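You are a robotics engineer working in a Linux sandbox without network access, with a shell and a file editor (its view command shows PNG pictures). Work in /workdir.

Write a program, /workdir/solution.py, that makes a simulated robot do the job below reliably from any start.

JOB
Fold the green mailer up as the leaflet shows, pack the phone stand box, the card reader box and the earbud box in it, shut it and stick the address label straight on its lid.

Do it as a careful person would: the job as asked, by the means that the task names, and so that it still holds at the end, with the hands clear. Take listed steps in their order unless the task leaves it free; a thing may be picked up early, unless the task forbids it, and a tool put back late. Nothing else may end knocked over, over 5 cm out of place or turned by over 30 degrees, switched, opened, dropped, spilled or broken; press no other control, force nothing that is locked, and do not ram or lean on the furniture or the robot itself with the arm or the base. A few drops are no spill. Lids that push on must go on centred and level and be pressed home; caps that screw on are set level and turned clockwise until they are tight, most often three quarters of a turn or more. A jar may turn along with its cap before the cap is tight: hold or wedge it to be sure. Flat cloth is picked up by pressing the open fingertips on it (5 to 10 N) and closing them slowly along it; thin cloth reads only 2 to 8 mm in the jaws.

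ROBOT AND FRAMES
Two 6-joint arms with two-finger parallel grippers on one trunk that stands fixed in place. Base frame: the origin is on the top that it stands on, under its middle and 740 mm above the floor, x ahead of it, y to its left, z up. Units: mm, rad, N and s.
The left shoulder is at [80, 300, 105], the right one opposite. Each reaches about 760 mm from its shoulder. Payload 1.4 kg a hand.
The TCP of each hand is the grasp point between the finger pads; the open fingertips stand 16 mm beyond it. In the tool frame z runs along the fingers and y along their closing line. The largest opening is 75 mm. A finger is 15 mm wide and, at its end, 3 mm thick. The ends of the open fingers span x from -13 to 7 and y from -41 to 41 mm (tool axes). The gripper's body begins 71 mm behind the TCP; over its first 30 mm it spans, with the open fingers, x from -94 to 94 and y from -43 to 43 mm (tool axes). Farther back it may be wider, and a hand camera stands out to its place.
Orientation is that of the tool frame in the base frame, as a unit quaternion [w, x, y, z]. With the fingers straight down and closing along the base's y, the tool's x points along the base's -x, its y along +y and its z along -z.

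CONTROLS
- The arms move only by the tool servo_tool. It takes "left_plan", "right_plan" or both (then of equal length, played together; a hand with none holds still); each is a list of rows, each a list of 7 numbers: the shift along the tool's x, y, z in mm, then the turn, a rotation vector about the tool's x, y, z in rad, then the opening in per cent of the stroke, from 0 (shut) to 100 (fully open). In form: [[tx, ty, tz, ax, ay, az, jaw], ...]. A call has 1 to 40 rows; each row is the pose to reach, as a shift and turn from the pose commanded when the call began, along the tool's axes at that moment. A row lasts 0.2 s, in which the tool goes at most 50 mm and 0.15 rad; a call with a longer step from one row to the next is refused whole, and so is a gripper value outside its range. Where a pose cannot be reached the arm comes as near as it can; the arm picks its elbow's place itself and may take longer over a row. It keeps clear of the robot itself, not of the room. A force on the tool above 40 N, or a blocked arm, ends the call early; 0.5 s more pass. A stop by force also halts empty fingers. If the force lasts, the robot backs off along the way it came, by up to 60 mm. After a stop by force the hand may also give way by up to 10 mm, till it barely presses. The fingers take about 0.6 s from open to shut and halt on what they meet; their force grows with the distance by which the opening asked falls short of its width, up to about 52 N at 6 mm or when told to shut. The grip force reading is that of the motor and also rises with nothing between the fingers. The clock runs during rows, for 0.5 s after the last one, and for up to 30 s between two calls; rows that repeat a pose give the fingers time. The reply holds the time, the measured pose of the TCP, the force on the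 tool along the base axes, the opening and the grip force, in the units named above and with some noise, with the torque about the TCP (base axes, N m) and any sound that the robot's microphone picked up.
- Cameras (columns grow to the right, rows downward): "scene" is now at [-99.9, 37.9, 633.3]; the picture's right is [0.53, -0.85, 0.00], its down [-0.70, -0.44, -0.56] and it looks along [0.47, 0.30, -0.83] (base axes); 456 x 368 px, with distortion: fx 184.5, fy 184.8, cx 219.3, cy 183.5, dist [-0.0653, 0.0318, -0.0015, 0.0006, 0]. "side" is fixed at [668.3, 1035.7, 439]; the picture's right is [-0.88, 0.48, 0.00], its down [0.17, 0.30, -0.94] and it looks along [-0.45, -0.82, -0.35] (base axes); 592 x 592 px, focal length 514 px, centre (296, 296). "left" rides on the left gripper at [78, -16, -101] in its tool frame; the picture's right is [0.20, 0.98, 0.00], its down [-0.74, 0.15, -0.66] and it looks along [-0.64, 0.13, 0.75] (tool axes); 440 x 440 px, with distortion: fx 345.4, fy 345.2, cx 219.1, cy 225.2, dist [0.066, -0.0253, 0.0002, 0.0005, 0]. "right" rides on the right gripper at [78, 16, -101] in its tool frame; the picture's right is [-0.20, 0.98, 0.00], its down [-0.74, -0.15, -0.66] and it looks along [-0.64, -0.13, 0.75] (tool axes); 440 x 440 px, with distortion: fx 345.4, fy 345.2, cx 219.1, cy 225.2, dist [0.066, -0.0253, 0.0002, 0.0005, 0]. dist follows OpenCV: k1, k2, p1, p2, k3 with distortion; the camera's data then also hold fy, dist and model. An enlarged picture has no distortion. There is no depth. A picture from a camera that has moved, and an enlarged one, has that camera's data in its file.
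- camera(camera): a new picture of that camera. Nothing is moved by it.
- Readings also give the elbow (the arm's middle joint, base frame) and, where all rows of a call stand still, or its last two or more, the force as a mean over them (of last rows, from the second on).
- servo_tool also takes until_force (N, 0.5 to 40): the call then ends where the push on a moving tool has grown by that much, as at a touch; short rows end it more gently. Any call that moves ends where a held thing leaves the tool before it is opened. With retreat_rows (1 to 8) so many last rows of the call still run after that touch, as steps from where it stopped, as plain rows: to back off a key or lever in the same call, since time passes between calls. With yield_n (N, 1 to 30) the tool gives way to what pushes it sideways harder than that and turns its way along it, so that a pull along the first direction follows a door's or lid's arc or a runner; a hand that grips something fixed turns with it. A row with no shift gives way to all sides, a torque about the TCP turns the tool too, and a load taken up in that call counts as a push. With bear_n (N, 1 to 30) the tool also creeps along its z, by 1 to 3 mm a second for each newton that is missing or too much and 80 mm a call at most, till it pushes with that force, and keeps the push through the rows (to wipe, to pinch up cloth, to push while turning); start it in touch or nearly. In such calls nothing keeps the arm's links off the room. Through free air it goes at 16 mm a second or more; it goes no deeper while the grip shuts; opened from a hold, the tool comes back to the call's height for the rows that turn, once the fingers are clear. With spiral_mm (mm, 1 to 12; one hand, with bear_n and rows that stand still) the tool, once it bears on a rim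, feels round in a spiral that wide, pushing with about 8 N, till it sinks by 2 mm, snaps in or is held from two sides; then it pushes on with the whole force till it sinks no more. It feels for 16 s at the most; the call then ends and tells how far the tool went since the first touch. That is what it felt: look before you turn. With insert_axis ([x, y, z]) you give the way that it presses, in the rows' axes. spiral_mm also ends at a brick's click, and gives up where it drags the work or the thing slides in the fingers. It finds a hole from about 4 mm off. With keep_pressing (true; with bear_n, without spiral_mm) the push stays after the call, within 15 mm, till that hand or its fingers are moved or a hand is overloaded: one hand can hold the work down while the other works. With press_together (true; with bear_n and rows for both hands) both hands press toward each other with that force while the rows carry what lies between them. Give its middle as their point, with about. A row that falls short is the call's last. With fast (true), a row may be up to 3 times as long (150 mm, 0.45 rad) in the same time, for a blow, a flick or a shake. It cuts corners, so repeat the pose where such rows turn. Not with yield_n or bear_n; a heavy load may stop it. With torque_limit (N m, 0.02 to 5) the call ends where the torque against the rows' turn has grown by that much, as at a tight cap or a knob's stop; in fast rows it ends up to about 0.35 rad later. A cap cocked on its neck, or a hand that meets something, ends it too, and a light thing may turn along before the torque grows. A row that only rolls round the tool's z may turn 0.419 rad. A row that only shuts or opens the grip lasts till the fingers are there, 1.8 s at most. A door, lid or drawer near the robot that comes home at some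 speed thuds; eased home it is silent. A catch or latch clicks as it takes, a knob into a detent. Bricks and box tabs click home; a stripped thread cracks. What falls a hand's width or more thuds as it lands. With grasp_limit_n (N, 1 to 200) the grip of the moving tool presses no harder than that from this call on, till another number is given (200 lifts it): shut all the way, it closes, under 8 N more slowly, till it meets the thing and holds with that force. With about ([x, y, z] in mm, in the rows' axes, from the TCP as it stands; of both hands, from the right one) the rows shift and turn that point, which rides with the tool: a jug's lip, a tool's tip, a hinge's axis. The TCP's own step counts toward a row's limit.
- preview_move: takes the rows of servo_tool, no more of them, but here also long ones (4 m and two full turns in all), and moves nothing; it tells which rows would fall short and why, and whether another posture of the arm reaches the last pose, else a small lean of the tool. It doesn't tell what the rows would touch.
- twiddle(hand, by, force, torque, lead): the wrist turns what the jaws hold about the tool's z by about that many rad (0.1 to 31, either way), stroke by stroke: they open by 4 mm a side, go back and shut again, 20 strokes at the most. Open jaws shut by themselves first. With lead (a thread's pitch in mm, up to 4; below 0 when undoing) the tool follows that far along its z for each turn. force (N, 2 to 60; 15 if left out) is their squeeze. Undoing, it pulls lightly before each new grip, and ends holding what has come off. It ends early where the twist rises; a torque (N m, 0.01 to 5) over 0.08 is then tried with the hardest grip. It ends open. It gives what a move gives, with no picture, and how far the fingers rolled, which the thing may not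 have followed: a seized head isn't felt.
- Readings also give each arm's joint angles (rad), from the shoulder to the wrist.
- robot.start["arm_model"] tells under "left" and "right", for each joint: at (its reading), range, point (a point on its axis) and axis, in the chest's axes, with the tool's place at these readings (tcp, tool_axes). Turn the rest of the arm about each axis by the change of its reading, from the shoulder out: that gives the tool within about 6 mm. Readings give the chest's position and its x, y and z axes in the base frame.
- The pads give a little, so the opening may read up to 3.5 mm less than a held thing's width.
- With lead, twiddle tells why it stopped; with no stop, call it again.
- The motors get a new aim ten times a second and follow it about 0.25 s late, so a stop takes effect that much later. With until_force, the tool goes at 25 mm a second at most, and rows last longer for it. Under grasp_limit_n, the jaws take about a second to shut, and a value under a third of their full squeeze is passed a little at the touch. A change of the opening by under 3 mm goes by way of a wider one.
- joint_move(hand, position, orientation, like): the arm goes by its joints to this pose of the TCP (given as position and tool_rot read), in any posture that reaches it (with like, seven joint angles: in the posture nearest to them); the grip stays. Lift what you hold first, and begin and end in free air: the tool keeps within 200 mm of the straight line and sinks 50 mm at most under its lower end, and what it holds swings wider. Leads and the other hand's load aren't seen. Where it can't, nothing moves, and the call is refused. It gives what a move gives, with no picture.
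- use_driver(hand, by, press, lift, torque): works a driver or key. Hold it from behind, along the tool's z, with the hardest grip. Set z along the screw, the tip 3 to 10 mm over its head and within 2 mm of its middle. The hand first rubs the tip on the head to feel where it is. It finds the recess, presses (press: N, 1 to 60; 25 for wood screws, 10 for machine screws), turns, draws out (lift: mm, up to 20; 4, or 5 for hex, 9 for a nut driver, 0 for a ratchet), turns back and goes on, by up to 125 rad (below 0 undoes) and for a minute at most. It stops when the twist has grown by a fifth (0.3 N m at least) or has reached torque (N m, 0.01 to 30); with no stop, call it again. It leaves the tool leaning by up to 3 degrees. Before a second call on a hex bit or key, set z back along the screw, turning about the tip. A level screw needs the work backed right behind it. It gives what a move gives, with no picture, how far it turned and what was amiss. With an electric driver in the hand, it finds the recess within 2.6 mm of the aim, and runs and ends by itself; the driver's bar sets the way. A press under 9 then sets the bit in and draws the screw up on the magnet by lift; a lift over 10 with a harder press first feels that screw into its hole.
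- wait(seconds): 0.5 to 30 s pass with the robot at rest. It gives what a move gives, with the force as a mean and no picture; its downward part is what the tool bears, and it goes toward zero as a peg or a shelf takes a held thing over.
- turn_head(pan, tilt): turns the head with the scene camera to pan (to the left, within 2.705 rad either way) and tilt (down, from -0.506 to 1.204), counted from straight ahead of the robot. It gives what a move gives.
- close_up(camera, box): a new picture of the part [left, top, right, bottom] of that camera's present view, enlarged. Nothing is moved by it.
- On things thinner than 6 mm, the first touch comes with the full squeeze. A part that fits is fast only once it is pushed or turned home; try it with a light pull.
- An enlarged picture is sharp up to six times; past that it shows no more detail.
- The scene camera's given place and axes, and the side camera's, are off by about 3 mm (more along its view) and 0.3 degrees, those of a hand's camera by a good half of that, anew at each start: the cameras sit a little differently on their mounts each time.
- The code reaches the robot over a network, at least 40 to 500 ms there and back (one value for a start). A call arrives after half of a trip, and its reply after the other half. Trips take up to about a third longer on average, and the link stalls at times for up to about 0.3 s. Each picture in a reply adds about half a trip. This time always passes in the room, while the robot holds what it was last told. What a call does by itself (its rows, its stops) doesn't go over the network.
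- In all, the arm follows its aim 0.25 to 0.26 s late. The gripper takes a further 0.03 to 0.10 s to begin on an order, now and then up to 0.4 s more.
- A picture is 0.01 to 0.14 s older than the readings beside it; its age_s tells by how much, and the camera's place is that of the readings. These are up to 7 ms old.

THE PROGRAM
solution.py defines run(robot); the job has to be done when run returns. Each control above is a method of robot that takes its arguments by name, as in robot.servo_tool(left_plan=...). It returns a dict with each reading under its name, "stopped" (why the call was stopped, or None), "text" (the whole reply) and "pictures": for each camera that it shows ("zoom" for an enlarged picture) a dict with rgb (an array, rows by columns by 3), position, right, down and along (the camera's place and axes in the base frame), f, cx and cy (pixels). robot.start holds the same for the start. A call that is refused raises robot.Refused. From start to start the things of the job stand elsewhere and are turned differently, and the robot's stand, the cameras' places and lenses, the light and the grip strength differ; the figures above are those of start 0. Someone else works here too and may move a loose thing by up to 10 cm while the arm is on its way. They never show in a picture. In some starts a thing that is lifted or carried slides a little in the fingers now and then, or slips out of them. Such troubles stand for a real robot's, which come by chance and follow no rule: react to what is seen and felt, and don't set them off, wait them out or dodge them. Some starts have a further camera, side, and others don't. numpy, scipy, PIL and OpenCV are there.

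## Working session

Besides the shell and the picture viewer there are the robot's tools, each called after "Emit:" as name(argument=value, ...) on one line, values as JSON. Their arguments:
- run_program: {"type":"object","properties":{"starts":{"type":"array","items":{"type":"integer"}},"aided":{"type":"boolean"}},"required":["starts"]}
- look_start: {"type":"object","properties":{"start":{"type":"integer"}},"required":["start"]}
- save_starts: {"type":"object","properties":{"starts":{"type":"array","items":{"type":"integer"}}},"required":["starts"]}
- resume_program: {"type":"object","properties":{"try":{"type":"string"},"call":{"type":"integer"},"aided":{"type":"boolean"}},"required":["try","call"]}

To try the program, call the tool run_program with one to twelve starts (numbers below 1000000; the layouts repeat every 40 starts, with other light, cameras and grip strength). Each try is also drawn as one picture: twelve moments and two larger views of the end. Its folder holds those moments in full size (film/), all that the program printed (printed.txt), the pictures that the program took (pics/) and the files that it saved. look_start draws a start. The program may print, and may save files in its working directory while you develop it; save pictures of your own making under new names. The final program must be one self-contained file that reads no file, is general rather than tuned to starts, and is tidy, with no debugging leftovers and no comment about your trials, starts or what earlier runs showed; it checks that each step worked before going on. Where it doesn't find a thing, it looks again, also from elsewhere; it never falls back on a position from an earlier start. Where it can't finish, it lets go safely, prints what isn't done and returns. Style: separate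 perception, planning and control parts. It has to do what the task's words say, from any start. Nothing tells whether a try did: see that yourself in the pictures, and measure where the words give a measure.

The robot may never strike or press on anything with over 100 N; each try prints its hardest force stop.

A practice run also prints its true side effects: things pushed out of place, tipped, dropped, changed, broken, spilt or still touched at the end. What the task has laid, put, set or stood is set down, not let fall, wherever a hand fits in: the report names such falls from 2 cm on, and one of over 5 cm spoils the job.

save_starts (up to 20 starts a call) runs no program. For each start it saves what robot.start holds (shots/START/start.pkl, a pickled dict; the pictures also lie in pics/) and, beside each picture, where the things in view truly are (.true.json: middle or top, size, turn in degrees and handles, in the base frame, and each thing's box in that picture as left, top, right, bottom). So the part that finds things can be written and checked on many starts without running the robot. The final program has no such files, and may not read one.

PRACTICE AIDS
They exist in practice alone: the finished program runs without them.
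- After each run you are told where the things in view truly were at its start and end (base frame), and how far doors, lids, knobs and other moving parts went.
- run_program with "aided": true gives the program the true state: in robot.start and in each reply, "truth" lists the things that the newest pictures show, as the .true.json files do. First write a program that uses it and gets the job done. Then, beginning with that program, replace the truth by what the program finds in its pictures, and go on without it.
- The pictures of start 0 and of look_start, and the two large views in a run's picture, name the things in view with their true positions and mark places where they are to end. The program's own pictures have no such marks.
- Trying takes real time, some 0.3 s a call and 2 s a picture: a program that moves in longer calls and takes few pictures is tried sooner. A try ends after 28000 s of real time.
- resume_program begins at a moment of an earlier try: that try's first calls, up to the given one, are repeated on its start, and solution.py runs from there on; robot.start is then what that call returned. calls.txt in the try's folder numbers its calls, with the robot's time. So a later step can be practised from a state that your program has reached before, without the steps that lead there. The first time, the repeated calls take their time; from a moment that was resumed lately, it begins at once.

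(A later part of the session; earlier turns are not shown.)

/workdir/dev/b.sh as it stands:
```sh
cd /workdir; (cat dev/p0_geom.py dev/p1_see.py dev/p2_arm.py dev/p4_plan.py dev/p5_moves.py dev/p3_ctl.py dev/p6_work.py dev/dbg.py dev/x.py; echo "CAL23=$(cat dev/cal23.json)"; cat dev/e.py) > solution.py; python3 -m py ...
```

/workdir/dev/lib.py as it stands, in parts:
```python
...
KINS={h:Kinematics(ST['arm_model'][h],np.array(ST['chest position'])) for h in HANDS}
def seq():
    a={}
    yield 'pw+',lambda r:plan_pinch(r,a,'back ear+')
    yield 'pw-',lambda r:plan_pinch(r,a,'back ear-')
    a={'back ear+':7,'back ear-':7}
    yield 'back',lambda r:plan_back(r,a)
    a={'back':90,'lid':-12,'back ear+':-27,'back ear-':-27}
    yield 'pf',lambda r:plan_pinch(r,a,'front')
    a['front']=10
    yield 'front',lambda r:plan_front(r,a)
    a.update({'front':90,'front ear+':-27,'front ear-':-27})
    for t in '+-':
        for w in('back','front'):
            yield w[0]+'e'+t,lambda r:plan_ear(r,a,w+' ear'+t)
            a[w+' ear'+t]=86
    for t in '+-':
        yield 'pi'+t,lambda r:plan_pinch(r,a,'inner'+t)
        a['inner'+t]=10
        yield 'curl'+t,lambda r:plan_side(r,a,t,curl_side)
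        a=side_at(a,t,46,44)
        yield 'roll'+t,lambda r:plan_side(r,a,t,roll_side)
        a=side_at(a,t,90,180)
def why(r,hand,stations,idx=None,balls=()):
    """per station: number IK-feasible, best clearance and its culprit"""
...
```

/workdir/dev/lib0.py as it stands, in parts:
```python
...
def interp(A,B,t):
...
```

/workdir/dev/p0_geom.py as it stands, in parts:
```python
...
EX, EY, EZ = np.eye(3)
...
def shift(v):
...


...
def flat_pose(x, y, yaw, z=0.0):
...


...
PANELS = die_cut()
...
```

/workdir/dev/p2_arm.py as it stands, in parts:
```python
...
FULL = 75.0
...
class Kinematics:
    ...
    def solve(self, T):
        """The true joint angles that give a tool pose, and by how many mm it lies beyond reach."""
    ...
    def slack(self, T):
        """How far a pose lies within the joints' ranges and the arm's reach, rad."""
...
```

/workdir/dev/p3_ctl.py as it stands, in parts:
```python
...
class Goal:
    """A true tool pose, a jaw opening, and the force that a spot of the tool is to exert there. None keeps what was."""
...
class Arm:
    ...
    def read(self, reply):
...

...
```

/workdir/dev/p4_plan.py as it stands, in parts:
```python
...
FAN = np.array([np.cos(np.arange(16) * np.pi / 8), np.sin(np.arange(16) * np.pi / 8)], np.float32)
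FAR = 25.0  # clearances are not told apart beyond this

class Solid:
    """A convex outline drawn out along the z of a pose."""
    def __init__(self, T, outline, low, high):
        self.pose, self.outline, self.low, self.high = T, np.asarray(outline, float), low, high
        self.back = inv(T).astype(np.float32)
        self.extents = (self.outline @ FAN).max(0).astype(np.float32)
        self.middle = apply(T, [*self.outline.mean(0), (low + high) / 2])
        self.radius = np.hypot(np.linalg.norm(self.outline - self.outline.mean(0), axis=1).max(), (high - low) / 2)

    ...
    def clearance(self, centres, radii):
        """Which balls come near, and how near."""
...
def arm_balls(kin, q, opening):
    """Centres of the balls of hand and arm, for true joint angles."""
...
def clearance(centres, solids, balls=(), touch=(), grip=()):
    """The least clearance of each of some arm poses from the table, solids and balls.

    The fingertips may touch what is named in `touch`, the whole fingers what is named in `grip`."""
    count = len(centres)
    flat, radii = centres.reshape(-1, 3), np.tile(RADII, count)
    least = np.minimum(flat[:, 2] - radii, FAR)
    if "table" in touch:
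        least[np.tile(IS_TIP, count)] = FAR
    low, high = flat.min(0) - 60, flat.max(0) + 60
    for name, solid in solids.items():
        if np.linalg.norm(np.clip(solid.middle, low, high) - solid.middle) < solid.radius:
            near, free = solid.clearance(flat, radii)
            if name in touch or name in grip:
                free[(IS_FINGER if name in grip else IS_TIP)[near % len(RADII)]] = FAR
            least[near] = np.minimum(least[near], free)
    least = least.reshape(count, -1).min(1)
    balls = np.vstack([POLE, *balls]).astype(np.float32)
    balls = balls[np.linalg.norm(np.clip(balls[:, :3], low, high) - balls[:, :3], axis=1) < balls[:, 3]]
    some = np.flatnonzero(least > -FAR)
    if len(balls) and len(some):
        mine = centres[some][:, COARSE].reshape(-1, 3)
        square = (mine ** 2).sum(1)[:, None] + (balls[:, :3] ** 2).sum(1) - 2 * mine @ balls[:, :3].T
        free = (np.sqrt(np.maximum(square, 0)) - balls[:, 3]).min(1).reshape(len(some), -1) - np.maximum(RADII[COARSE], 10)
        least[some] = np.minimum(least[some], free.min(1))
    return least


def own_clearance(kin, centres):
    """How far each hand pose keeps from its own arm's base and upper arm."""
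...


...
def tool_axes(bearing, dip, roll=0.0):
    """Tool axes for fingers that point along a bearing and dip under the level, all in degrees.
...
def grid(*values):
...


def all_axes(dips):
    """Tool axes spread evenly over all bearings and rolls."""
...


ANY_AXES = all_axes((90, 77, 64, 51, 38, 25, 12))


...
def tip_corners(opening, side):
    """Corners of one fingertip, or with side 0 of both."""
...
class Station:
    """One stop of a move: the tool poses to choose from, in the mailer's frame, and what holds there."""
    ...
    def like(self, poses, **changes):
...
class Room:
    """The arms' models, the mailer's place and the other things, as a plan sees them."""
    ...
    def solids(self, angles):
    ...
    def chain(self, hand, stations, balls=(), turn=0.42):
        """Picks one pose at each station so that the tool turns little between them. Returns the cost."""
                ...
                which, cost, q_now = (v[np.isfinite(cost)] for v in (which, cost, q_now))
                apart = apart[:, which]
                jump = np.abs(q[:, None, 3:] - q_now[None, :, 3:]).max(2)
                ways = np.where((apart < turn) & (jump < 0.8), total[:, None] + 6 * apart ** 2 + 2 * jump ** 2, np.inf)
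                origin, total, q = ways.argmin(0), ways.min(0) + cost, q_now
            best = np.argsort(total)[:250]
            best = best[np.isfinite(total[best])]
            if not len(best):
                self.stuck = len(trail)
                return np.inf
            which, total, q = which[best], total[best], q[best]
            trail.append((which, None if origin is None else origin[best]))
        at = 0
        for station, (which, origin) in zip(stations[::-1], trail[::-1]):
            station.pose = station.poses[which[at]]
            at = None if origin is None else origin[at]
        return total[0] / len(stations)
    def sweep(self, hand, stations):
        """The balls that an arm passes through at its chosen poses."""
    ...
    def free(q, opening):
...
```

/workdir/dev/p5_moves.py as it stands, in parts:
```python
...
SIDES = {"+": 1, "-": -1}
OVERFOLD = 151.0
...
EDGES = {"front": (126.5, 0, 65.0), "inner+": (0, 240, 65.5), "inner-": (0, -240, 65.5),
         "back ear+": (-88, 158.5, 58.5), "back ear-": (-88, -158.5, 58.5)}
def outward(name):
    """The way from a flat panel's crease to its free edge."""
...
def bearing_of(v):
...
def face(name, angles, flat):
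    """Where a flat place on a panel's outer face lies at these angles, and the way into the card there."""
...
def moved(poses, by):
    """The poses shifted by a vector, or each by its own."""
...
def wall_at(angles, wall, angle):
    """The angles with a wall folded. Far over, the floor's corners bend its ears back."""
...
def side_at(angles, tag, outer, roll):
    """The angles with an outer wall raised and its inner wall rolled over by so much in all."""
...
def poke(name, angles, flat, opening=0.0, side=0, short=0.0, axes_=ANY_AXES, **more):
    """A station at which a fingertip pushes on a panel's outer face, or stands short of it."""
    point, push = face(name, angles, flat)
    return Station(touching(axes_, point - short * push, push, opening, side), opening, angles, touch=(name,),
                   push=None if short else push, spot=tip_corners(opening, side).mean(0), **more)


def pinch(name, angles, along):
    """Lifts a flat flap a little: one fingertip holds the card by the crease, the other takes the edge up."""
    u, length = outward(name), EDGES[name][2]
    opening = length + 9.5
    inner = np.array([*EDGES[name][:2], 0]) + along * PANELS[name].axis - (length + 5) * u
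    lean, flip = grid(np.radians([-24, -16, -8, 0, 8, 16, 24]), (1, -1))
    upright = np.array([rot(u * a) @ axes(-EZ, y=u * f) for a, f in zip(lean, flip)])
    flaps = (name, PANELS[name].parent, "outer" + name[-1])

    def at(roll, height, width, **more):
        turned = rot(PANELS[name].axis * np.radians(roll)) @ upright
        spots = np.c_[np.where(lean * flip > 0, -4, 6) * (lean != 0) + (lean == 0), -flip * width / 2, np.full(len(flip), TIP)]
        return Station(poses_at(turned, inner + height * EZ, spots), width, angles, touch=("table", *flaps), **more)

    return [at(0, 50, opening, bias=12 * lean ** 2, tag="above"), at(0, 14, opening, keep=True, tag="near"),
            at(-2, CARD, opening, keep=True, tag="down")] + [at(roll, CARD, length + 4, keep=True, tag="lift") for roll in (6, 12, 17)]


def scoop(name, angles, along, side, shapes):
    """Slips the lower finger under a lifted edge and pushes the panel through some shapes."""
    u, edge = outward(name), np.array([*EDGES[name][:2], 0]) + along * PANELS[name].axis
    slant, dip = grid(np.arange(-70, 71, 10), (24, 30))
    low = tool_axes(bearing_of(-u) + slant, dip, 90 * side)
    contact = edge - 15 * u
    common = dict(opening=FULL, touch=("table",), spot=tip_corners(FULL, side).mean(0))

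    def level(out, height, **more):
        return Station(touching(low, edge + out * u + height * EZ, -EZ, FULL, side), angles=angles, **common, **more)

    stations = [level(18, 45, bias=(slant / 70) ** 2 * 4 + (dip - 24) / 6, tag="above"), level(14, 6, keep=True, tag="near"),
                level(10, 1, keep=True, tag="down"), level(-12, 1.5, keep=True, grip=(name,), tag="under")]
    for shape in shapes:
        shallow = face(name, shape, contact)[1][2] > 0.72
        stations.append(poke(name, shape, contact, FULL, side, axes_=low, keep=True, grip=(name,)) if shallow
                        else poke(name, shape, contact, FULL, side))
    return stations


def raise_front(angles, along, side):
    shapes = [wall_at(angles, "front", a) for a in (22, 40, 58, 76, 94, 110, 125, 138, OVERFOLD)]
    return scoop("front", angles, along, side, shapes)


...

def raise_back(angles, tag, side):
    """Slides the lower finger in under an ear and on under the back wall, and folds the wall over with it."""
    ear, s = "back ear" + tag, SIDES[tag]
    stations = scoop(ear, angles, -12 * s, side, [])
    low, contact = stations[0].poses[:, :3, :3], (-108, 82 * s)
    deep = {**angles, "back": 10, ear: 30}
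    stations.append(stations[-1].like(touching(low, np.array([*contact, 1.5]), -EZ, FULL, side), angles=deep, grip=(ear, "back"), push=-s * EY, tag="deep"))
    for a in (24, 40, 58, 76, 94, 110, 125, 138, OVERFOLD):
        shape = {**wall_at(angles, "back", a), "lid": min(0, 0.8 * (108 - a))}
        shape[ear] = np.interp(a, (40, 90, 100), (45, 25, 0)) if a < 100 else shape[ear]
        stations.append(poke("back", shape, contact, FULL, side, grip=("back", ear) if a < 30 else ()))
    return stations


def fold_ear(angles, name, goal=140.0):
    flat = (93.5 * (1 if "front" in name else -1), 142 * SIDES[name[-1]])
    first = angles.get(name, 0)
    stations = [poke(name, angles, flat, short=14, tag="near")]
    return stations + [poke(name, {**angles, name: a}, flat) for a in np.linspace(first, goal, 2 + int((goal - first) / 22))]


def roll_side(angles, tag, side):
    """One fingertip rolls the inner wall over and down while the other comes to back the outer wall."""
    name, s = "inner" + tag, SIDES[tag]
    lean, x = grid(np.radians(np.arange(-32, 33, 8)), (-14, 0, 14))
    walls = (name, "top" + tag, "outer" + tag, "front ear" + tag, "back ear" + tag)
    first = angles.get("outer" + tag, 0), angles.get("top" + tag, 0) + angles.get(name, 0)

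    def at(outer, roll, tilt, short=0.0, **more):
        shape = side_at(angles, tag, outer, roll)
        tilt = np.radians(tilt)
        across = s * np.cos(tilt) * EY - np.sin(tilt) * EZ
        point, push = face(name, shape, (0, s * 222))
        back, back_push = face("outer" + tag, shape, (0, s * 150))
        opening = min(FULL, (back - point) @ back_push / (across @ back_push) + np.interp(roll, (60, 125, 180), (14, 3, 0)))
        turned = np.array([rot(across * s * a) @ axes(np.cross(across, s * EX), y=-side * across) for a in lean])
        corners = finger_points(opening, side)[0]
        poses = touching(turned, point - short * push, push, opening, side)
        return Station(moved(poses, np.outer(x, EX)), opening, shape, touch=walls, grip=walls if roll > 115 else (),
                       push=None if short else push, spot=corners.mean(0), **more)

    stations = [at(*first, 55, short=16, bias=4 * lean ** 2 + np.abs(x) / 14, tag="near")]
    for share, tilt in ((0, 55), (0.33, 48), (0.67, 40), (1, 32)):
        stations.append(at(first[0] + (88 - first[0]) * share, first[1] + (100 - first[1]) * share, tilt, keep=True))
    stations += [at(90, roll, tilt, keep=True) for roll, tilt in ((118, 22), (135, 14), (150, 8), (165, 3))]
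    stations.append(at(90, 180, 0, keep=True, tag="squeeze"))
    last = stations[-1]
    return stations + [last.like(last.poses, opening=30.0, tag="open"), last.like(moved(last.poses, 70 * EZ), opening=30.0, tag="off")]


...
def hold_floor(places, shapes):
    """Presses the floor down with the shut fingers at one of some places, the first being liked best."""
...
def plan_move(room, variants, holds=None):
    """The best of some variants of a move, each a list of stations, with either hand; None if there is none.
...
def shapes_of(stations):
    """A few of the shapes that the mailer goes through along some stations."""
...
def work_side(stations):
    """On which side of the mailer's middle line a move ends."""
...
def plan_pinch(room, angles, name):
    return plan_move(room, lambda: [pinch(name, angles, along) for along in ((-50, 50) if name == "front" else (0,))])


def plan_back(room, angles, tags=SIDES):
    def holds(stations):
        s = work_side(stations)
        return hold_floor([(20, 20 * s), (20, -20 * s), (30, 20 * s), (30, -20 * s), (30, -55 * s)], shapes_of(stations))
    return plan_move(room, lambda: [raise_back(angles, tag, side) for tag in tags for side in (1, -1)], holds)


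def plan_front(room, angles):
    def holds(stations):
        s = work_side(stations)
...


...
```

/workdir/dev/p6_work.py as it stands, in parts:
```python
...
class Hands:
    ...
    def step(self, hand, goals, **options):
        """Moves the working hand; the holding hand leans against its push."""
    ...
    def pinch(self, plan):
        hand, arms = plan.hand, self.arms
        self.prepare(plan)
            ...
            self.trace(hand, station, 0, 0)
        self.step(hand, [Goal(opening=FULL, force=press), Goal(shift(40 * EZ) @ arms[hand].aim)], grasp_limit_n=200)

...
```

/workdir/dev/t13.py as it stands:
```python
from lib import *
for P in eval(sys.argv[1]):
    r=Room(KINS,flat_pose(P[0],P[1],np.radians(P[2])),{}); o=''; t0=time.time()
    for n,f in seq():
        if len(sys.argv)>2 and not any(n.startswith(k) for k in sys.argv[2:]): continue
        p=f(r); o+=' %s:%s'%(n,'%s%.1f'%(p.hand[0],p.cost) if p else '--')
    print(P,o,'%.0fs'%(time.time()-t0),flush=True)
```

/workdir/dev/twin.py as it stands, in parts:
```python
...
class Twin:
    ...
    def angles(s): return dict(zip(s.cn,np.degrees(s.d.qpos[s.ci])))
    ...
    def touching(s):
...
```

```bash
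cd /workdir/dev; python3 - <<'E'
s=open('p5_moves.py').read()
a=s.index('def scoop('); b=s.index('def raise_front(')
s=s[:a]+'''def scoop(name, angles, along, side, shapes, dips=(24, 31, 38, 45, 52)):
    """Slips the lower finger under a lifted edge and pushes the panel through some shapes."""
    u, edge = outward(name), np.array([*EDGES[name][:2], 0]) + along * PANELS[name].axis
    slant, dip, roll = grid(np.arange(-70, 71, 7), dips, (72, 90, 108))
    low = tool_axes(bearing_of(-u) + slant, dip, roll * side)
    ramp = np.degrees(np.arctan2(np.tan(np.radians(dip)), np.cos(np.radians(slant))))
    bias = np.where(ramp < 66, (slant / 70) ** 2 * 3 + (ramp / 30) ** 3 + np.abs(roll - 90) / 9, np.inf)
    contact = edge - 15 * u
    common = dict(opening=FULL, touch=("table",), spot=tip_corners(FULL, side).mean(0))

    def level(out, height, **more):
        poses = moved(touching(low, edge + height * EZ, -EZ, FULL, side), np.multiply.outer(out, u))
        return Station(poses, angles=angles, **common, **more)

    stations = [level(16, 22, bias=bias, tag="above"), level(14, 6, keep=True, tag="near"), level(10, 1, keep=True, tag="down"),
                level(-np.interp(ramp, (30, 60), (12, 7)), 1.5, keep=True, grip=(name,), tag="under")]
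    for shape in shapes:
        shallow = face(name, shape, contact)[1][2] > 0.72
        stations.append(poke(name, shape, contact, FULL, side, axes_=low, keep=True, grip=(name,)) if shallow
                        else poke(name, shape, contact, FULL, side, grip=(name,) if face(name, shape, contact)[1][2] > 0.4 else ()))
    return stations


'''+s[b:]
s=s.replace("stations = scoop(ear, angles, -12 * s, side, [])","stations = scoop(ear, angles, -12 * s, side, [], dips=(19, 22, 26, 30))")
open('p5_moves.py','w').write(s)
s=open('p6_work.py').read()
s=s.replace("self.step(hand, [Goal(opening=FULL, force=press), Goal(shift(40 * EZ) @ arms[hand].aim)], grasp_limit_n=200)","self.step(hand, [Goal(), Goal(shift(4 * EZ) @ arms[hand].aim, FULL), Goal(shift(40 * EZ) @ arms[hand].aim)], grasp_limit_n=200)")
open('p6_work.py','w').write(s)
E
export MALLOC_TRIM_THRESHOLD_=1000000000 MALLOC_MMAP_THRESHOLD_=1000000000; python3 t13.py "[(259,95,-4),(280,0,0),(320,0,0)]"; cat t15.py
```

```text
(259, 95, -4)  pw+:l0.3 pw-:l0.1 back:-- pf:l0.1 front:r2.0 be+:-- fe+:l1.3 be-:r1.3 fe-:r1.4 pi+:l0.7 curl+:l1.0 roll+:-- pi-:r0.6 curl-:r1.1 roll-:-- 15s
(280, 0, 0)  pw+:l0.1 pw-:r0.1 back:-- pf:l0.2 front:r2.4 be+:l1.1 fe+:l1.4 be-:r1.1 fe-:r1.4 pi+:l0.6 curl+:l1.1 roll+:-- pi-:r0.6 curl-:r1.1 roll-:-- 12s
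(320, 0, 0)  pw+:l0.1 pw-:r0.1 back:-- pf:l0.2 front:-- be+:l1.0 fe+:l1.5 be-:r1.0 fe-:r1.5 pi+:l0.6 curl+:l1.1 roll+:-- pi-:r0.6 curl-:r1.1 roll-:-- 10s
from lib import *
names=sys.argv[1].split(',')
ys=range(-200,201,100); xs=range(200,451,50)
for yaw in eval(sys.argv[2]):
    print('yaw',yaw,' y=',list(ys))
    for x in xs:
        o='x%d '%x
        for y in ys:
            r=Room(KINS,flat_pose(x,y,np.radians(yaw)),{}); o+=' |'
            for n,f in seq():
                if n in names: p=f(r); o+=' %5s'%('%s%s%.1f'%(p.hand[0],'+' if work_side(p.stations)>0 else '-',p.cost) if p else '--')
        print(o,flush=True)
```

```bash
cd /workdir/dev; export MALLOC_TRIM_THRESHOLD_=1000000000 MALLOC_MMAP_THRESHOLD_=1000000000; cat > t14.py <<'E'
from lib import *
for P in [(280,0,0)]:
  r=Room(KINS,flat_pose(P[0],P[1],np.radians(P[2])),{})
  a={'back ear+':7,'back ear-':7}
  for tag,h in (('+','left'),):
    for side in (1,-1):
        st=raise_back(a,tag,side); c=r.chain(h,st); print(P,tag,side,c,r.stuck if not np.isfinite(c) else ''); why(r,h,st)
        if np.isfinite(c):
            hs=hold_floor([(20,20),(20,-20),(30,-55)],shapes_of(st)); print(r.chain('right',hs),r.chain('right',hs,[r.sweep(h,st)])); why(r,'right',hs)
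  a={'back':90,'lid':-12,'front':90,**{w+' ear'+t:86 for w in('front','back') for t in '+-'}}
  a=side_at(a,'+',46,44)
  for side in (1,-1):
        st=roll_side(a,'+',side); c=r.chain('left',st); print(P,side,c,r.stuck if not np.isfinite(c) else ''); why(r,'left',st)
        if np.isfinite(c):
            hs=hold_floor([(0,10),(0,-20),(15,-45),(10,-70)],shapes_of(st)); print(r.chain('right',hs),r.chain('right',hs,[r.sweep(h,st)])); why(r,'right',hs)
E
python3 t14.py
```

```text
(280, 0, 0) + 1 inf 9
left  [0:137/35 back ear+ 20] [1:133/26 table 11] [2:134/22 table 6] [3:128/34 table 6] [4:126/13 table 6] [5:769/114 table 17] [6:766/55 back 12] [7:737/26 back 8] [8:720/18 wing+ 6] [9:711/70 back ear+ 11] [10:708/132 lid 12] [11:700/150 lid 13] [12:707/138 lid 13] [13:715/114 back 14]
(280, 0, 0) + -1 inf 4
left  [0:72/7 own 10] [1:73/6 inner+ 9] [2:70/8 table 6] [3:64/9 table 6] [4:62/0 wing+ -4] [5:764/146 lid 14] [6:750/77 back 12] [7:737/41 back 8] [8:719/19 back 6] [9:689/20 back 10] [10:683/55 lid 12] [11:690/83 lid 14] [12:704/80 lid 14] [13:715/81 back 14]
(280, 0, 0) 1 inf 0
left  [0:noIK] [1:noIK] [2:noIK] [3:1/0 wing+ -14] [4:1/0 wing+ -13] [5:1/0 wing+ -14] [6:1/0 wing+ -15] [7:1/0 wing+ -16] [8:1/0 wing+ -16] [9:1/0 lid -17] [10:1/0 lid -17] [11:1/0 tuck -18]
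(280, 0, 0) -1 inf 11
left  [0:21/21 table 25] [1:22/22 inner+ 11] [2:24/24 inner+ 15] [3:26/21 inner+ 13] [4:27/12 inner+ 8] [5:27/11 front 11] [6:27/10 wing+ 3] [7:26/6 wing+ 2] [8:26/3 lid 3] [9:25/2 lid 4] [10:25/2 lid 4] [11:19/4 tuck 17]
```

```bash
cd /workdir/dev; python3 - <<'E'
s=open('p5_moves.py').read()
a=s.index('def raise_back('); b=s.index('def fold_ear(')
s=s[:a]+'''def lift_back(angles, tag, side):
    """Slides the lower finger in under an ear and on under the back wall, and lifts the wall with it."""
    ear, s = "back ear" + tag, SIDES[tag]
    stations = scoop(ear, angles, -10 * s, side, [], dips=(19, 23, 27, 31))
    low, contact = stations[0].poses[:, :3, :3], (-108, 88 * s)
    deep = {**angles, "back": 8, ear: 30}
    stations.append(stations[-1].like(touching(low, np.array([*contact, 1.5]), -EZ, FULL, side), angles=deep, grip=(ear, "back"), push=-s * EY, tag="deep"))
    return stations + [poke("back", {**angles, "back": a, ear: 35}, contact, FULL, side, axes_=low, keep=True, grip=("back", ear)) for a in (20, 34, 48)]


def drawn_back(station, by):
    """A station and, before it, the same tool poses drawn back along the fingers."""
    first = station.like(moved(station.poses, -by * station.poses[:, :3, 2]), bias=station.bias, keep=False, tag="above")
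    return [first, station.like(station.poses, tag=station.tag)]


def fold_back(angles, tag):
    """Folds the lifted back wall over, reaching behind it from one side. The lid comes to lean on the other hand."""
    ear, contact, first = "back ear" + tag, (-112, 84 * SIDES[tag]), angles["back"]
    stations = drawn_back(poke("back", angles, contact, short=4, grip=("back", ear), axes_=LOW_AXES, tag="near"), 60)
    for a in np.linspace(first, OVERFOLD, 2 + int((OVERFOLD - first) / 16)):
        shape = {**wall_at(angles, "back", a), "lid": min(angles.get("lid", 0), 0.8 * (108 - a))}
        if a < 100:
            shape[ear] = max(angles.get(ear, 0), np.interp(a, (60, 100), (30, 0)))
        stations.append(poke("back", shape, contact, axes_=LOW_AXES if a < 60 else ANY_AXES, grip=("back", ear) if a < 45 else ()))
    return stations


'''+s[b:]
s=s.replace('''    return stations + [last.like(last.poses, opening=30.0, tag="open"), last.like(moved(last.poses, 70 * EZ), opening=30.0, tag="off")]''','''    return stations + [last.like(last.poses, opening=30.0, tag="open"), last.like(moved(last.poses, -45 * last.poses[:, :3, 2]), opening=30.0, tag="off")]''')
a=s.index('def plan_back('); b=s.index('def plan_front(')
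s=s[:a]+'''def plan_lift_back(room, angles, tags=SIDES):
    def holds(stations):
        s = work_side(stations)
        return hold_floor([(-20, 0), (-20, -30 * s), (0, -30 * s), (-10, -60 * s)], shapes_of(stations))
    return plan_move(room, lambda: [lift_back(angles, tag, side) for tag in tags for side in (1, -1)], holds)


def plan_fold_back(room, angles):
    def holds(stations):
        s = work_side(stations)
        return hold_floor([(20, 20 * s), (20, -20 * s), (30, 20 * s), (30, -20 * s), (30, -55 * s)], shapes_of(stations))
    return plan_move(room, lambda: [fold_back(angles, tag) for tag in SIDES], holds)


'''+s[b:]
open('p5_moves.py','w').write(s)
s=open('p4_plan.py').read()
s=s.replace('''ANY_AXES = all_axes((90, 77, 64, 51, 38, 25, 12))''','''ANY_AXES = all_axes((90, 77, 64, 51, 38, 25, 12))
LOW_AXES = all_axes((51, 42, 34, 26, 19, 12))''')
open('p4_plan.py','w').write(s)
s=open('lib.py').read()
s=s.replace("""    yield 'back',lambda r:plan_back(r,a)""","""    yield 'lb',lambda r:plan_lift_back(r,a)
    a={'back':22,'back ear+':12,'back ear-':0}
    yield 'back',lambda r:plan_fold_back(r,a)""")
open('lib.py','w').write(s)
E
export MALLOC_TRIM_THRESHOLD_=1000000000 MALLOC_MMAP_THRESHOLD_=1000000000; python3 t13.py "[(259,95,-4),(280,0,0),(320,0,0),(280,50,20),(280,50,-20)]" lb back roll
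```

```text
(259, 95, -4)  lb:r2.3 back:-- roll+:-- roll-:-- 5s
(280, 0, 0)  lb:-- back:-- roll+:-- roll-:-- 2s
(320, 0, 0)  lb:l2.0 back:-- roll+:-- roll-:-- 3s
(280, 50, 20)  lb:r1.5 back:-- roll+:-- roll-:-- 3s
(280, 50, -20)  lb:r1.9 back:-- roll+:-- roll-:-- 3s
```

```bash
cd /workdir/dev; cat >> lib.py <<'E'
def debug():
    old=Room.chain
    def chain(s,hand,stations,balls=(),**k):
        c=old(s,hand,stations,balls,**k)
        if np.isfinite(c): print('  ',hand,'holder' if len(balls) else 'actor','ok %.1f'%c)
        elif len(balls):
            print('  ',hand,'holder stuck',s.stuck,'alone',old(s,hand,stations))
            if not np.isfinite(old(s,hand,stations)): why(s,hand,stations)
        elif s.stuck>0: print('  ',hand,'actor stuck',s.stuck); why(s,hand,stations[max(0,s.stuck-1):s.stuck+1])
        return c
    Room.chain=chain
if os.environ.get('DBG'): debug()
E
export MALLOC_TRIM_THRESHOLD_=1000000000 MALLOC_MMAP_THRESHOLD_=1000000000; DBG=1 python3 t13.py "[(280,0,0)]" lb back roll+
```

```text
   left actor stuck 7
left  [0:133/25 lid 19] [1:138/33 lid 16]
   left actor stuck 4
left  [0:58/8 own 7] [1:64/1 wing+ 1]
   right actor stuck 4
right  [0:58/8 table 7] [1:65/1 wing- 1]
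   right actor stuck 7
right  [0:134/26 lid 19] [1:138/33 lid 16]
   left actor stuck 7
left  [0:703/50 back ear+ 10] [1:696/124 back ear+ 10]
   left actor stuck 7
left  [0:635/51 lid 9] [1:614/102 back 11]
   right actor stuck 7
right  [0:636/51 lid 9] [1:613/101 back 11]
   right actor stuck 7
right  [0:702/51 back ear- 10] [1:697/124 back ear- 10]
   left actor stuck 11
left  [0:25/2 lid 4] [1:21/7 tuck 18]
(280, 0, 0)  lb:-- back:-- roll+:-- 9s
```

```bash
cd /workdir/dev; export MALLOC_TRIM_THRESHOLD_=1000000000 MALLOC_MMAP_THRESHOLD_=1000000000; sed -i 's/for a in (20, 34, 48)\]/for a in (20, 32, 43)]/; s/int((OVERFOLD - first) \/ 16)/int((OVERFOLD - first) \/ 12)/' p5_moves.py; python3 - <<'E'
s=open('p5_moves.py').read()
s=s.replace('''    return stations + [last.like(last.poses, opening=30.0, tag="open"), last.like(moved(last.poses, -45 * last.poses[:, :3, 2]), opening=30.0, tag="off")]''','''    return stations + [last.like(last.poses, opening=26.0, tag="open"), last.like(moved(last.poses, 24 * EZ + 12 * EX), opening=26.0, tag="off")]''')
open('p5_moves.py','w').write(s)
E
sed -i 's/ys=range(-200,201,100); xs=range(200,451,50)/ys=eval(os.environ.get("YS","range(0,251,60)")); xs=eval(os.environ.get("XS","range(220,381,50)"))/' t15.py
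(time python3 t15.py lb,back "[-60,-30,0]" > /tmp/a.txt) 2>&1 | grep real & python3 t15.py lb,back "[30,60,90]" > /tmp/b.txt; wait; cat /tmp/a.txt /tmp/b.txt
```

```text
real	2m7.831s
yaw -60  y= [0, 60, 120, 180, 240]
x220  |    --    -- |    --    -- |    --    -- |    --    -- |    --    --
x270  | r-2.3    -- |    --    -- |    --    -- |    --    -- |    --    --
x320  | r-1.9    -- |    --    -- |    --    -- |    --    -- |    --    --
x370  | r-1.8    -- | r-1.8    -- | r-1.8    -- | r-1.8    -- | r-1.8    --
yaw -30  y= [0, 60, 120, 180, 240]
x220  | r-2.1    -- |    --    -- |    --    -- |    --    -- |    --    --
x270  | l+1.4    -- |    --    -- |    --    -- |    --    -- |    --    --
x320  | l+1.4    -- |    --    -- |    --    -- |    --    -- |    --    --
x370  | l+1.5    -- | r-1.8    -- | r-1.6    -- |    --    -- |    --    --
yaw 0  y= [0, 60, 120, 180, 240]
x220  | r-2.4    -- | r-1.9    -- |    --    -- |    --    -- |    --    --
x270  | r-2.2    -- | r-1.9    -- |    --    -- |    --    -- |    --    --
x320  | l+1.9    -- | r-1.9    -- | r-1.6    -- | r-2.1    -- |    --    --
x370  | l+1.5    -- | l+1.4    -- | l+1.5    -- | l+1.6    -- |    --    --
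yaw 30  y= [0, 60, 120, 180, 240]
x220  | l+2.1    -- | r-1.4    -- | r-1.4    -- | r-1.4    -- | r-1.5    --
x270  | r-1.4    -- | r-1.4    -- | r-1.4    -- | r-1.4    -- |    --    --
x320  | r-1.4    -- | r-1.4    -- | r-1.4    -- | r-1.4    -- |    --    --
x370  | r-1.5    -- | r-1.4    -- | r-1.4    -- | r-1.4    -- | r-1.4    --
yaw 60  y= [0, 60, 120, 180, 240]
x220  |    --    -- |    --    -- |    --    -- | r-1.5    -- | r-1.4    --
x270  | l+2.3    -- |    --    -- |    --    -- |    --    -- |    --    --
x320  | l+1.9    -- | l+2.2    -- | l+2.3    -- |    --    -- |    --    --
x370  | l+1.8    -- | l+2.0    -- | l+2.0    -- |    --    -- |    --    --
yaw 90  y= [0, 60, 120, 180, 240]
x220  |    --    -- |    --    -- |    --    -- |    --    -- |    --    --
x270  | l+1.9    -- |    --    -- | l+2.7    -- |    --    -- |    --    --
x320  | l+1.8    -- |    --    -- | l+2.5    -- |    --    -- | r+2.1    --
x370  | l+1.8    -- | l+1.9    -- | l+2.1    -- | r+1.8    -- | r+2.0    --
```

```bash
cd /workdir/dev; export MALLOC_TRIM_THRESHOLD_=1000000000 MALLOC_MMAP_THRESHOLD_=1000000000; DBG=1 python3 t13.py "[(270,120,30),(320,60,30),(330,100,0)]" back; DBG=1 python3 t13.py "[(270,60,30)]" roll
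```

```text
   left actor stuck 10
left  [0:837/111 back ear+ 10] [1:843/147 back 11]
   left actor stuck 10
left  [0:680/130 back ear- 12] [1:702/165 back ear- 12]
   right actor stuck 7
right  [0:582/14 lid 5] [1:571/62 back 9]
   right actor stuck 6
right  [0:790/22 back 8] [1:689/42 lid 10]
(270, 120, 30)  back:-- 9s
   left actor stuck 10
left  [0:710/189 lid 10] [1:711/219 back 11]
   left actor stuck 10
left  [0:630/121 back ear- 12] [1:623/141 back ear- 12]
   right actor stuck 7
right  [0:634/35 lid 9] [1:616/81 back 11]
   right actor stuck 4
right  [0:767/24 lid 10] [1:774/1 back ear- 2]
(320, 60, 30)  back:-- 9s
   left actor stuck 7
left  [0:778/27 lid 6] [1:759/59 back ear+ 10]
   left actor stuck 8
left  [0:686/78 back 11] [1:690/131 back 12]
   right actor stuck 8
right  [0:469/46 back 11] [1:471/76 back 12]
   right actor stuck 8
right  [0:690/98 back ear- 10] [1:677/157 back ear- 10]
(330, 100, 0)  back:-- 8s
   right actor stuck 11
right  [0:18/2 lid 4] [1:17/3 lid 6]
(270, 60, 30)  roll+:-- roll-:-- 1s
```

```bash
cd /workdir/dev; export MALLOC_TRIM_THRESHOLD_=1000000000 MALLOC_MMAP_THRESHOLD_=1000000000; python3 t13.py "[(250,0,180),(300,0,180),(350,0,180),(300,100,180),(300,0,150),(300,100,150),(300,-100,150)]" > /tmp/a.txt & python3 t13.py "[(300,0,120),(300,100,120),(300,-100,120),(300,0,90),(300,100,90),(300,-100,90),(250,0,60)]" > /tmp/b.txt; wait; cat /tmp/a.txt /tmp/b.txt
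```

```text
(250, 0, 180)  pw+:r0.2 pw-:l0.2 lb:r2.0 back:-- pf:l0.1 front:-- be+:r1.5 fe+:r1.3 be-:l1.6 fe-:l1.4 pi+:-- curl+:r1.7 roll+:r1.5 pi-:-- curl-:l1.7 roll-:l1.5 25s
(300, 0, 180)  pw+:r0.2 pw-:l0.2 lb:r1.8 back:-- pf:l0.1 front:l2.1 be+:r1.8 fe+:r1.4 be-:l1.8 fe-:l1.4 pi+:-- curl+:r1.2 roll+:r1.8 pi-:-- curl-:l1.2 roll-:-- 20s
(350, 0, 180)  pw+:r0.2 pw-:l0.2 lb:r1.8 back:-- pf:l0.2 front:-- be+:r1.8 fe+:r1.3 be-:l1.8 fe-:l1.3 pi+:-- curl+:r1.0 roll+:r1.4 pi-:-- curl-:l1.0 roll-:l1.4 19s
(300, 100, 180)  pw+:l0.3 pw-:l0.1 lb:r1.8 back:-- pf:l0.1 front:-- be+:r1.7 fe+:r1.4 be-:l1.5 fe-:l1.1 pi+:l1.3 curl+:r1.0 roll+:r1.7 pi-:-- curl-:l1.7 roll-:l0.8 19s
(300, 0, 150)  pw+:r0.2 pw-:l0.2 lb:l1.8 back:-- pf:r0.1 front:l1.4 be+:r1.8 fe+:r1.9 be-:l1.7 fe-:l0.9 pi+:r0.2 curl+:r1.2 roll+:r2.1 pi-:-- curl-:l0.9 roll-:l0.6 20s
(300, 100, 150)  pw+:l0.2 pw-:l0.2 lb:r1.8 back:-- pf:r0.2 front:-- be+:r1.6 fe+:r1.5 be-:l1.7 fe-:l0.9 pi+:r0.2 curl+:r1.2 roll+:r0.9 pi-:-- curl-:l1.0 roll-:l0.8 20s
(300, -100, 150)  pw+:r0.1 pw-:r0.3 lb:l1.8 back:-- pf:r0.1 front:l1.4 be+:r1.9 fe+:r2.0 be-:l1.6 fe-:l0.9 pi+:-- curl+:r2.0 roll+:-- pi-:-- curl-:l1.7 roll-:l0.6 21s
(300, 0, 120)  pw+:r0.1 pw-:l0.5 lb:r1.8 back:-- pf:r0.2 front:l1.2 be+:r1.6 fe+:l1.3 be-:-- fe-:l1.1 pi+:r0.2 curl+:r1.3 roll+:-- pi-:-- curl-:l1.7 roll-:-- 22s
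(300, 100, 120)  pw+:l0.2 pw-:l0.2 lb:l2.0 back:-- pf:l0.1 front:l1.4 be+:r1.5 fe+:l1.3 be-:-- fe-:l1.2 pi+:r0.6 curl+:r2.0 roll+:-- pi-:-- curl-:l2.1 roll-:-- 15s
(300, -100, 120)  pw+:r0.1 pw-:r0.2 lb:l2.0 back:-- pf:r0.1 front:l1.2 be+:-- fe+:r1.8 be-:-- fe-:l1.1 pi+:r0.9 curl+:-- roll+:-- pi-:-- curl-:l1.2 roll-:-- 17s
(300, 0, 90)  pw+:r0.1 pw-:r0.2 lb:l1.8 back:-- pf:l0.1 front:l1.4 be+:r1.5 fe+:l1.2 be-:-- fe-:l1.7 pi+:-- curl+:-- roll+:-- pi-:l2.0 curl-:-- roll-:-- 13s
(300, 100, 90)  pw+:l0.1 pw-:l0.3 lb:-- back:-- pf:l0.1 front:l1.3 be+:r1.5 fe+:l1.5 be-:-- fe-:l1.9 pi+:r0.2 curl+:l2.3 roll+:-- pi-:l0.5 curl-:-- roll-:-- 11s
(300, -100, 90)  pw+:r0.2 pw-:r0.1 lb:l1.9 back:-- pf:r0.1 front:l1.4 be+:r2.1 fe+:l1.2 be-:-- fe-:l1.9 pi+:r1.5 curl+:r1.9 roll+:-- pi-:-- curl-:-- roll-:-- 14s
(250, 0, 60)  pw+:-- pw-:r0.1 lb:-- back:-- pf:l0.1 front:l1.1 be+:-- fe+:l1.4 be-:r1.2 fe-:r2.1 pi+:-- curl+:l1.5 roll+:l1.3 pi-:r0.6 curl-:r1.3 roll-:-- 14s
```

```bash
cd /workdir/dev; export MALLOC_TRIM_THRESHOLD_=1000000000 MALLOC_MMAP_THRESHOLD_=1000000000; sed -i 's/                self.stuck = len(trail)/                self.stuck, self.trail = len(trail), trail/' p4_plan.py; python3 - <<'E'
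s=open('lib.py').read()
a=s.index('def debug():')
s=s[:a]+'''def bdr(T):
    z=T[:3,2]; b=bearing_of(z); d=np.degrees(np.arcsin(-z[2])); R0=tool_axes(b,d,0)[0]; return '(%.0f,%.0f,%.0f)'%(b,d,np.degrees(np.arctan2(T[:3,0]@R0[:,1],T[:3,0]@R0[:,0])))
def culprits(r,hand,s,which,balls=()):
    K=r.kins[hand]; T=r.place@s.poses[which]; q,bey=K.solve(T); ik=(K.slack(T)>0.04)&(np.abs(q[:,4]-np.pi/2)<1.35)
    C=arm_balls(K,q,s.opening); S=r.solids(s.angles); up=np.float32([0,0,3000]); fr={'table/pole':clearance(C,{},(),s.touch),'own':own_clearance(K,C)}
    if len(balls): fr['other']=clearance(C+up,{},[b+[0,0,3000,0] for b in balls])
    for n in S: fr[n]=clearance(C+up,{n:Solid(shift(up)@S[n].pose,S[n].outline,S[n].low,S[n].high)},(),s.touch,s.grip)
    A=np.array(list(fr.values())); o={}
    for i in range(len(T)):
        if not ik[i]: k='reach' if bey[i]>-12 else 'J%d'%(np.minimum(q[i]-K.low-np.eye(6)[4]*.2,K.high-q[i]-np.eye(6)[4]*.2).argmin()+1); v=0
        else: k=list(fr)[A[:,i].argmin()]; v=A[:,i].min()
        if v>0: k='ok'
        n,b=o.get(k,(0,-999)); o[k]=(n+1,max(b,v))
    return ' '.join('%s:%d(%.0f)'%(k,*v) for k,v in o.items())
def stuck(r,hand,st,balls=()):
    i=r.stuck
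    if i==0: return 'at 0: '+culprits(r,hand,st[0],np.flatnonzero(np.isfinite(st[0].bias)),balls)
    w=r.trail[-1][0]; nxt=w
    if not st[i].keep: nxt=np.flatnonzero(np.sqrt(np.maximum(3-st[i-1].poses[w,:3,:3].reshape(-1,9)@st[i].poses[:,:3,:3].reshape(-1,9).T,0)).min(0)<.42)
    return 'at %d/%d (%d left: %s): '%(i,len(st),len(w),''.join(bdr(st[i-1].poses[k]) for k in w[:3]))+culprits(r,hand,st[i],nxt,balls)
def debug():
    old=Room.chain
    def chain(s,hand,stations,balls=(),**k):
        c=old(s,hand,stations,balls,**k)
        print('  ',hand,'holder' if len(balls) else 'actor','ok %.1f %s->%s'%(c,bdr(stations[0].pose),bdr(stations[-1].pose)) if np.isfinite(c) else stuck(s,hand,stations,balls))
        return c
    Room.chain=chain
if os.environ.get('DBG'): debug()
'''
open('lib.py','w').write(s)
E
DBG=1 python3 t13.py "[(330,100,0),(300,0,180)]" back | cut -c1-250;  DBG=1 python3 t13.py "[(300,0,180)]" pi+ | cut -c1-250; python3 -c "
from lib import *
print(np.degrees(KINS['left'].low),np.degrees(KINS['left'].high))"
```

```text
   left actor at 7/14 (10 left: (-158,51,36)(-158,51,54)(-158,51,18)): lid:22(-1) tuck:10(-2) back:8(-1) wing+:14(-1) J4:47(0) back ear+:1(-0)
   left actor at 8/14 (4 left: (-158,51,-54)(-144,38,-36)(-144,38,-18)): J4:23(0) J6:4(0) lid:21(-1) tuck:1(-17) back:3(-1) wing-:1(-3) floor:3(-12)
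   right actor at 8/14 (1 left: (144,38,18)): tuck:1(-17) J6:6(0) reach:7(0) lid:2(-1) floor:2(-12)
   right actor at 8/14 (2 left: (144,38,-144)(144,38,18)): tuck:2(-3) wing-:11(-1) J4:12(0) back:2(-1) lid:3(-1) outer-:3(-12) inner-:2(-12) reach:1(0)
(330, 100, 0)  back:-- 2s
   left actor at 11/14 (5 left: (173,12,-108)(173,12,-90)(158,12,-108)): lid:13(-0) J6:9(0) wing+:7(-1) reach:4(0) floor:1(-18) front:2(-17) back:3(-1) front ear+:1(-13) outer+:1(-13)
   left actor at 11/14 (6 left: (173,12,-90)(173,12,-108)(-173,12,-90)): wing-:11(-0) J3:4(0) lid:12(-1) J6:9(0) J4:2(0) table/pole:1(-15) back:3(-1) front ear-:1(-17) front:1(-13) floor:1(-13) J5:2(0)
   right actor at 11/14 (6 left: (-173,12,90)(-173,12,108)(173,12,90)): lid:12(-1) J6:9(0) wing+:11(-0) J3:4(0) J5:2(0) floor:1(-13) back:3(-1) front:1(-13) front ear+:1(-17) table/pole:1(-15) J4:2(0)
   right actor at 11/14 (5 left: (-173,12,108)(-173,12,90)(-158,12,108)): reach:4(0) lid:13(-0) wing-:7(-1) J6:9(0) outer-:1(-13) front ear-:1(-13) back:3(-1) front:2(-17) floor:1(-18)
(300, 0, 180)  back:-- 4s
   left actor at 0: reach:14(0)
   right actor at 4/6 (2 left: (167,65,166)(13,65,14)): wing+:2(-1)
(300, 0, 180)  pi+:-- 0s
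[-148.  -88.    2.  -88.    2. -118.] [173. 118. 175.  88. 178. 118.]
```

```bash
cd /workdir/dev; export MALLOC_TRIM_THRESHOLD_=1000000000 MALLOC_MMAP_THRESHOLD_=1000000000; python3 - <<'E'
s=open('p5_moves.py').read()
s=s.replace('''    point, push = face(name, angles, flat)
    return Station(touching(axes_, point - short * push, push, opening, side), opening, angles, touch=(name,),
                   push=None if short else push, spot=tip_corners(opening, side).mean(0), **more)''','''    point, push = face(name, angles, flat)
    bias = 0.0 if more.get("keep") else np.where(axes_[:, :, 2] @ push > -0.3, 0.0, np.inf)
    return Station(touching(axes_, point - short * push, push, opening, side), opening, angles, touch=(name,),
                   push=None if short else push, spot=tip_corners(opening, side).mean(0), bias=bias, **more)''')
s=s.replace("np.interp(a, (60, 100), (30, 0)))","np.interp(a, (60, 95, 110), (30, 25, 0)))").replace("        if a < 100:\n            shape[ear] = max","        if a < 110:\n            shape[ear] = max")
s=s.replace('''    u, length = outward(name), EDGES[name][2]
    opening = length + 9.5
    inner = np.array([*EDGES[name][:2], 0]) + along * PANELS[name].axis - (length + 5) * u''','''    u, length = outward(name), EDGES[name][2]
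    tab = 3 if name.startswith("inner") and along else 0
    opening = length + 9.5
    inner = np.array([*EDGES[name][:2], 0]) + along * PANELS[name].axis - (length + 5 - tab) * u''')
s=s.replace('''((-50, 50) if name == "front" else (0,))''','''{"f": (-50, 50), "i": (0, -33, 33), "b": (0,)}[name[0]]''')
open('p5_moves.py','w').write(s)
s=open('p4_plan.py').read()
s=s.replace('''            if name in touch or name in grip:
                free[''','''            free += SOFT.get(name, 0) * solid.raised
            if name in touch or name in grip:
                free[''')
s=s.replace('''        self.radius = np.hypot(''','''        self.raised = self.middle[2] > 40
        self.radius = np.hypot(''')
s=s.replace('''FAR = 25.0 ''','''SOFT = {"lid": 6, "wing+": 12, "wing-": 12, "tuck": 20}  # how far these give way, without harm, once they are in the air
FAR = 25.0 ''')
open('p4_plan.py','w').write(s)
E
DBG=1 python3 t13.py "[(330,100,0),(300,0,180)]" back | cut -c1-250
```

```text
   left actor at 1/14 (4 left: (17,34,-162)(0,34,180)(34,34,-144)): table/pole:3(-14) lid:1(-9)
   left actor at 1/14 (10 left: (-34,34,180)(-34,34,162)(-34,34,144)): table/pole:7(-6) lid:2(-9) wing-:1(-17)
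   right actor at 1/14 (11 left: (34,34,180)(34,34,-162)(34,34,-144)): table/pole:8(-6) lid:3(-6)
   right actor at 1/14 (16 left: (34,34,180)(34,34,162)(34,34,126)): table/pole:12(-6) lid:1(-9) wing-:3(-14)
(330, 100, 0)  back:-- 1s
   left actor at 0: reach:699(0) lid:11(-11) table/pole:28(-9) J6:40(0) J4:2(0) back ear-:1(-24) J5:14(0) outer-:1(-12) back:4(-17)
   left actor at 0: reach:696(0) J4:40(0) J6:33(0) table/pole:30(-2) J5:1(0)
   right actor at 0: reach:696(0) J4:40(0) J6:33(0) table/pole:30(-2) J5:1(0)
   right actor at 0: reach:699(0) lid:11(-11) J6:40(0) table/pole:28(-9) back ear+:1(-20) J4:2(0) back:4(-17) outer+:1(-12) J5:14(0)
(300, 0, 180)  back:-- 2s
```

```bash
cd /workdir/dev; export MALLOC_TRIM_THRESHOLD_=1000000000 MALLOC_MMAP_THRESHOLD_=1000000000; python3 - <<'E'
s=open('p5_moves.py').read()
s=s.replace("np.where(axes_[:, :, 2] @ push > -0.3, 0.0, np.inf)","np.where(axes_[:, :, 2] @ push > (-0.5 if push[2] > 0.4 else -0.2), 0.0, np.inf)")
s=s.replace('''stations = drawn_back(poke("back", angles, contact,''','''stations = drawn_back(poke("back", {**angles, ear: 30}, contact,''')
open('p5_moves.py','w').write(s)
E
DBG=1 python3 t13.py "[(330,100,0),(300,0,180),(300,100,30),(300,0,120)]" back | cut -c1-250
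```

```text
   left actor at 6/14 (7 left: (68,51,-126)(76,42,-126)(-90,51,90)): lid:18(-3) ok:13(5) wing+:14(-1) back:1(-0) back ear+:12(-0) own:5(-1) J4:10(0)
   left actor at 6/14 (2 left: (-67,51,126)(-76,42,126)): lid:21(-3) ok:2(1) back:3(-1) wing+:1(-17)
   right actor at 6/14 (2 left: (68,51,-126)(76,42,-126)): lid:21(-3) ok:2(1) back:3(-1) wing-:1(-14)
   right actor ok 1.6 (57,42,-144)->(18,38,180)
   left holder ok 1.1 (-114,40,108)->(-114,40,108)
(330, 100, 0)  back:r2.2 7s
   left actor at 1/14 (17 left: (86,34,126)(86,34,144)(86,34,108)): lid:6(-3) floor:1(-13) back:9(-12) table/pole:1(-16)
   left actor at 4/14 (3 left: (86,34,144)(86,34,162)(76,42,144)): J4:6(0) lid:6(-2) ok:1(0) back:2(-1) wing-:11(-3) back ear-:8(-0) table/pole:5(-3) inner-:5(-5) J5:2(0)
   right actor at 4/14 (3 left: (-86,34,-144)(-86,34,-162)(-76,42,-144)): back:2(-1) ok:1(0) lid:6(-2) J4:6(0) back ear+:8(-0) wing+:11(-3) inner+:5(-5) table/pole:5(-3) J5:2(0)
   right actor at 1/14 (17 left: (-86,34,-126)(-86,34,-144)(-86,34,-108)): lid:6(-3) floor:1(-13) back:9(-12) table/pole:1(-16)
(300, 0, 180)  back:-- 1s
   left actor at 6/14 (10 left: (-67,51,126)(-76,42,126)(-67,51,144)): ok:12(5) wing+:20(-1) lid:6(-5) back:1(-0) back ear+:9(-0) own:4(-2) J6:1(0) J3:4(0) J2:5(0)
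   left actor at 6/14 (2 left: (-67,51,126)(-76,42,126)): lid:22(-3) ok:2(1) back:3(-1)
   right actor at 6/14 (2 left: (68,51,-126)(76,42,-126)): lid:21(-3) ok:2(1) tuck:1(-11) back:3(-1)
   right actor ok 1.5 (57,42,-144)->(18,38,180)
   left holder ok 0.6 (-158,51,108)->(-158,51,108)
(300, 100, 30)  back:r1.8 3s
   left actor at 1/14 (4 left: (120,19,126)(120,19,108)(-120,19,-90)): back:2(-13) back ear+:1(-13) outer+:1(-14)
   left actor at 1/14 (2 left: (-120,19,108)(-120,19,-108)): back:2(-10)
   right actor at 6/14 (12 left: (-67,51,126)(-86,34,126)(-76,42,126)): ok:12(5) wing+:24(-1) lid:6(-5) back:2(-0) back ear+:14(-0) J3:11(0)
   right actor at 6/14 (2 left: (-67,51,126)(-76,42,126)): lid:22(-3) ok:2(1) back:3(-1)
(300, 0, 120)  back:-- 1s
```

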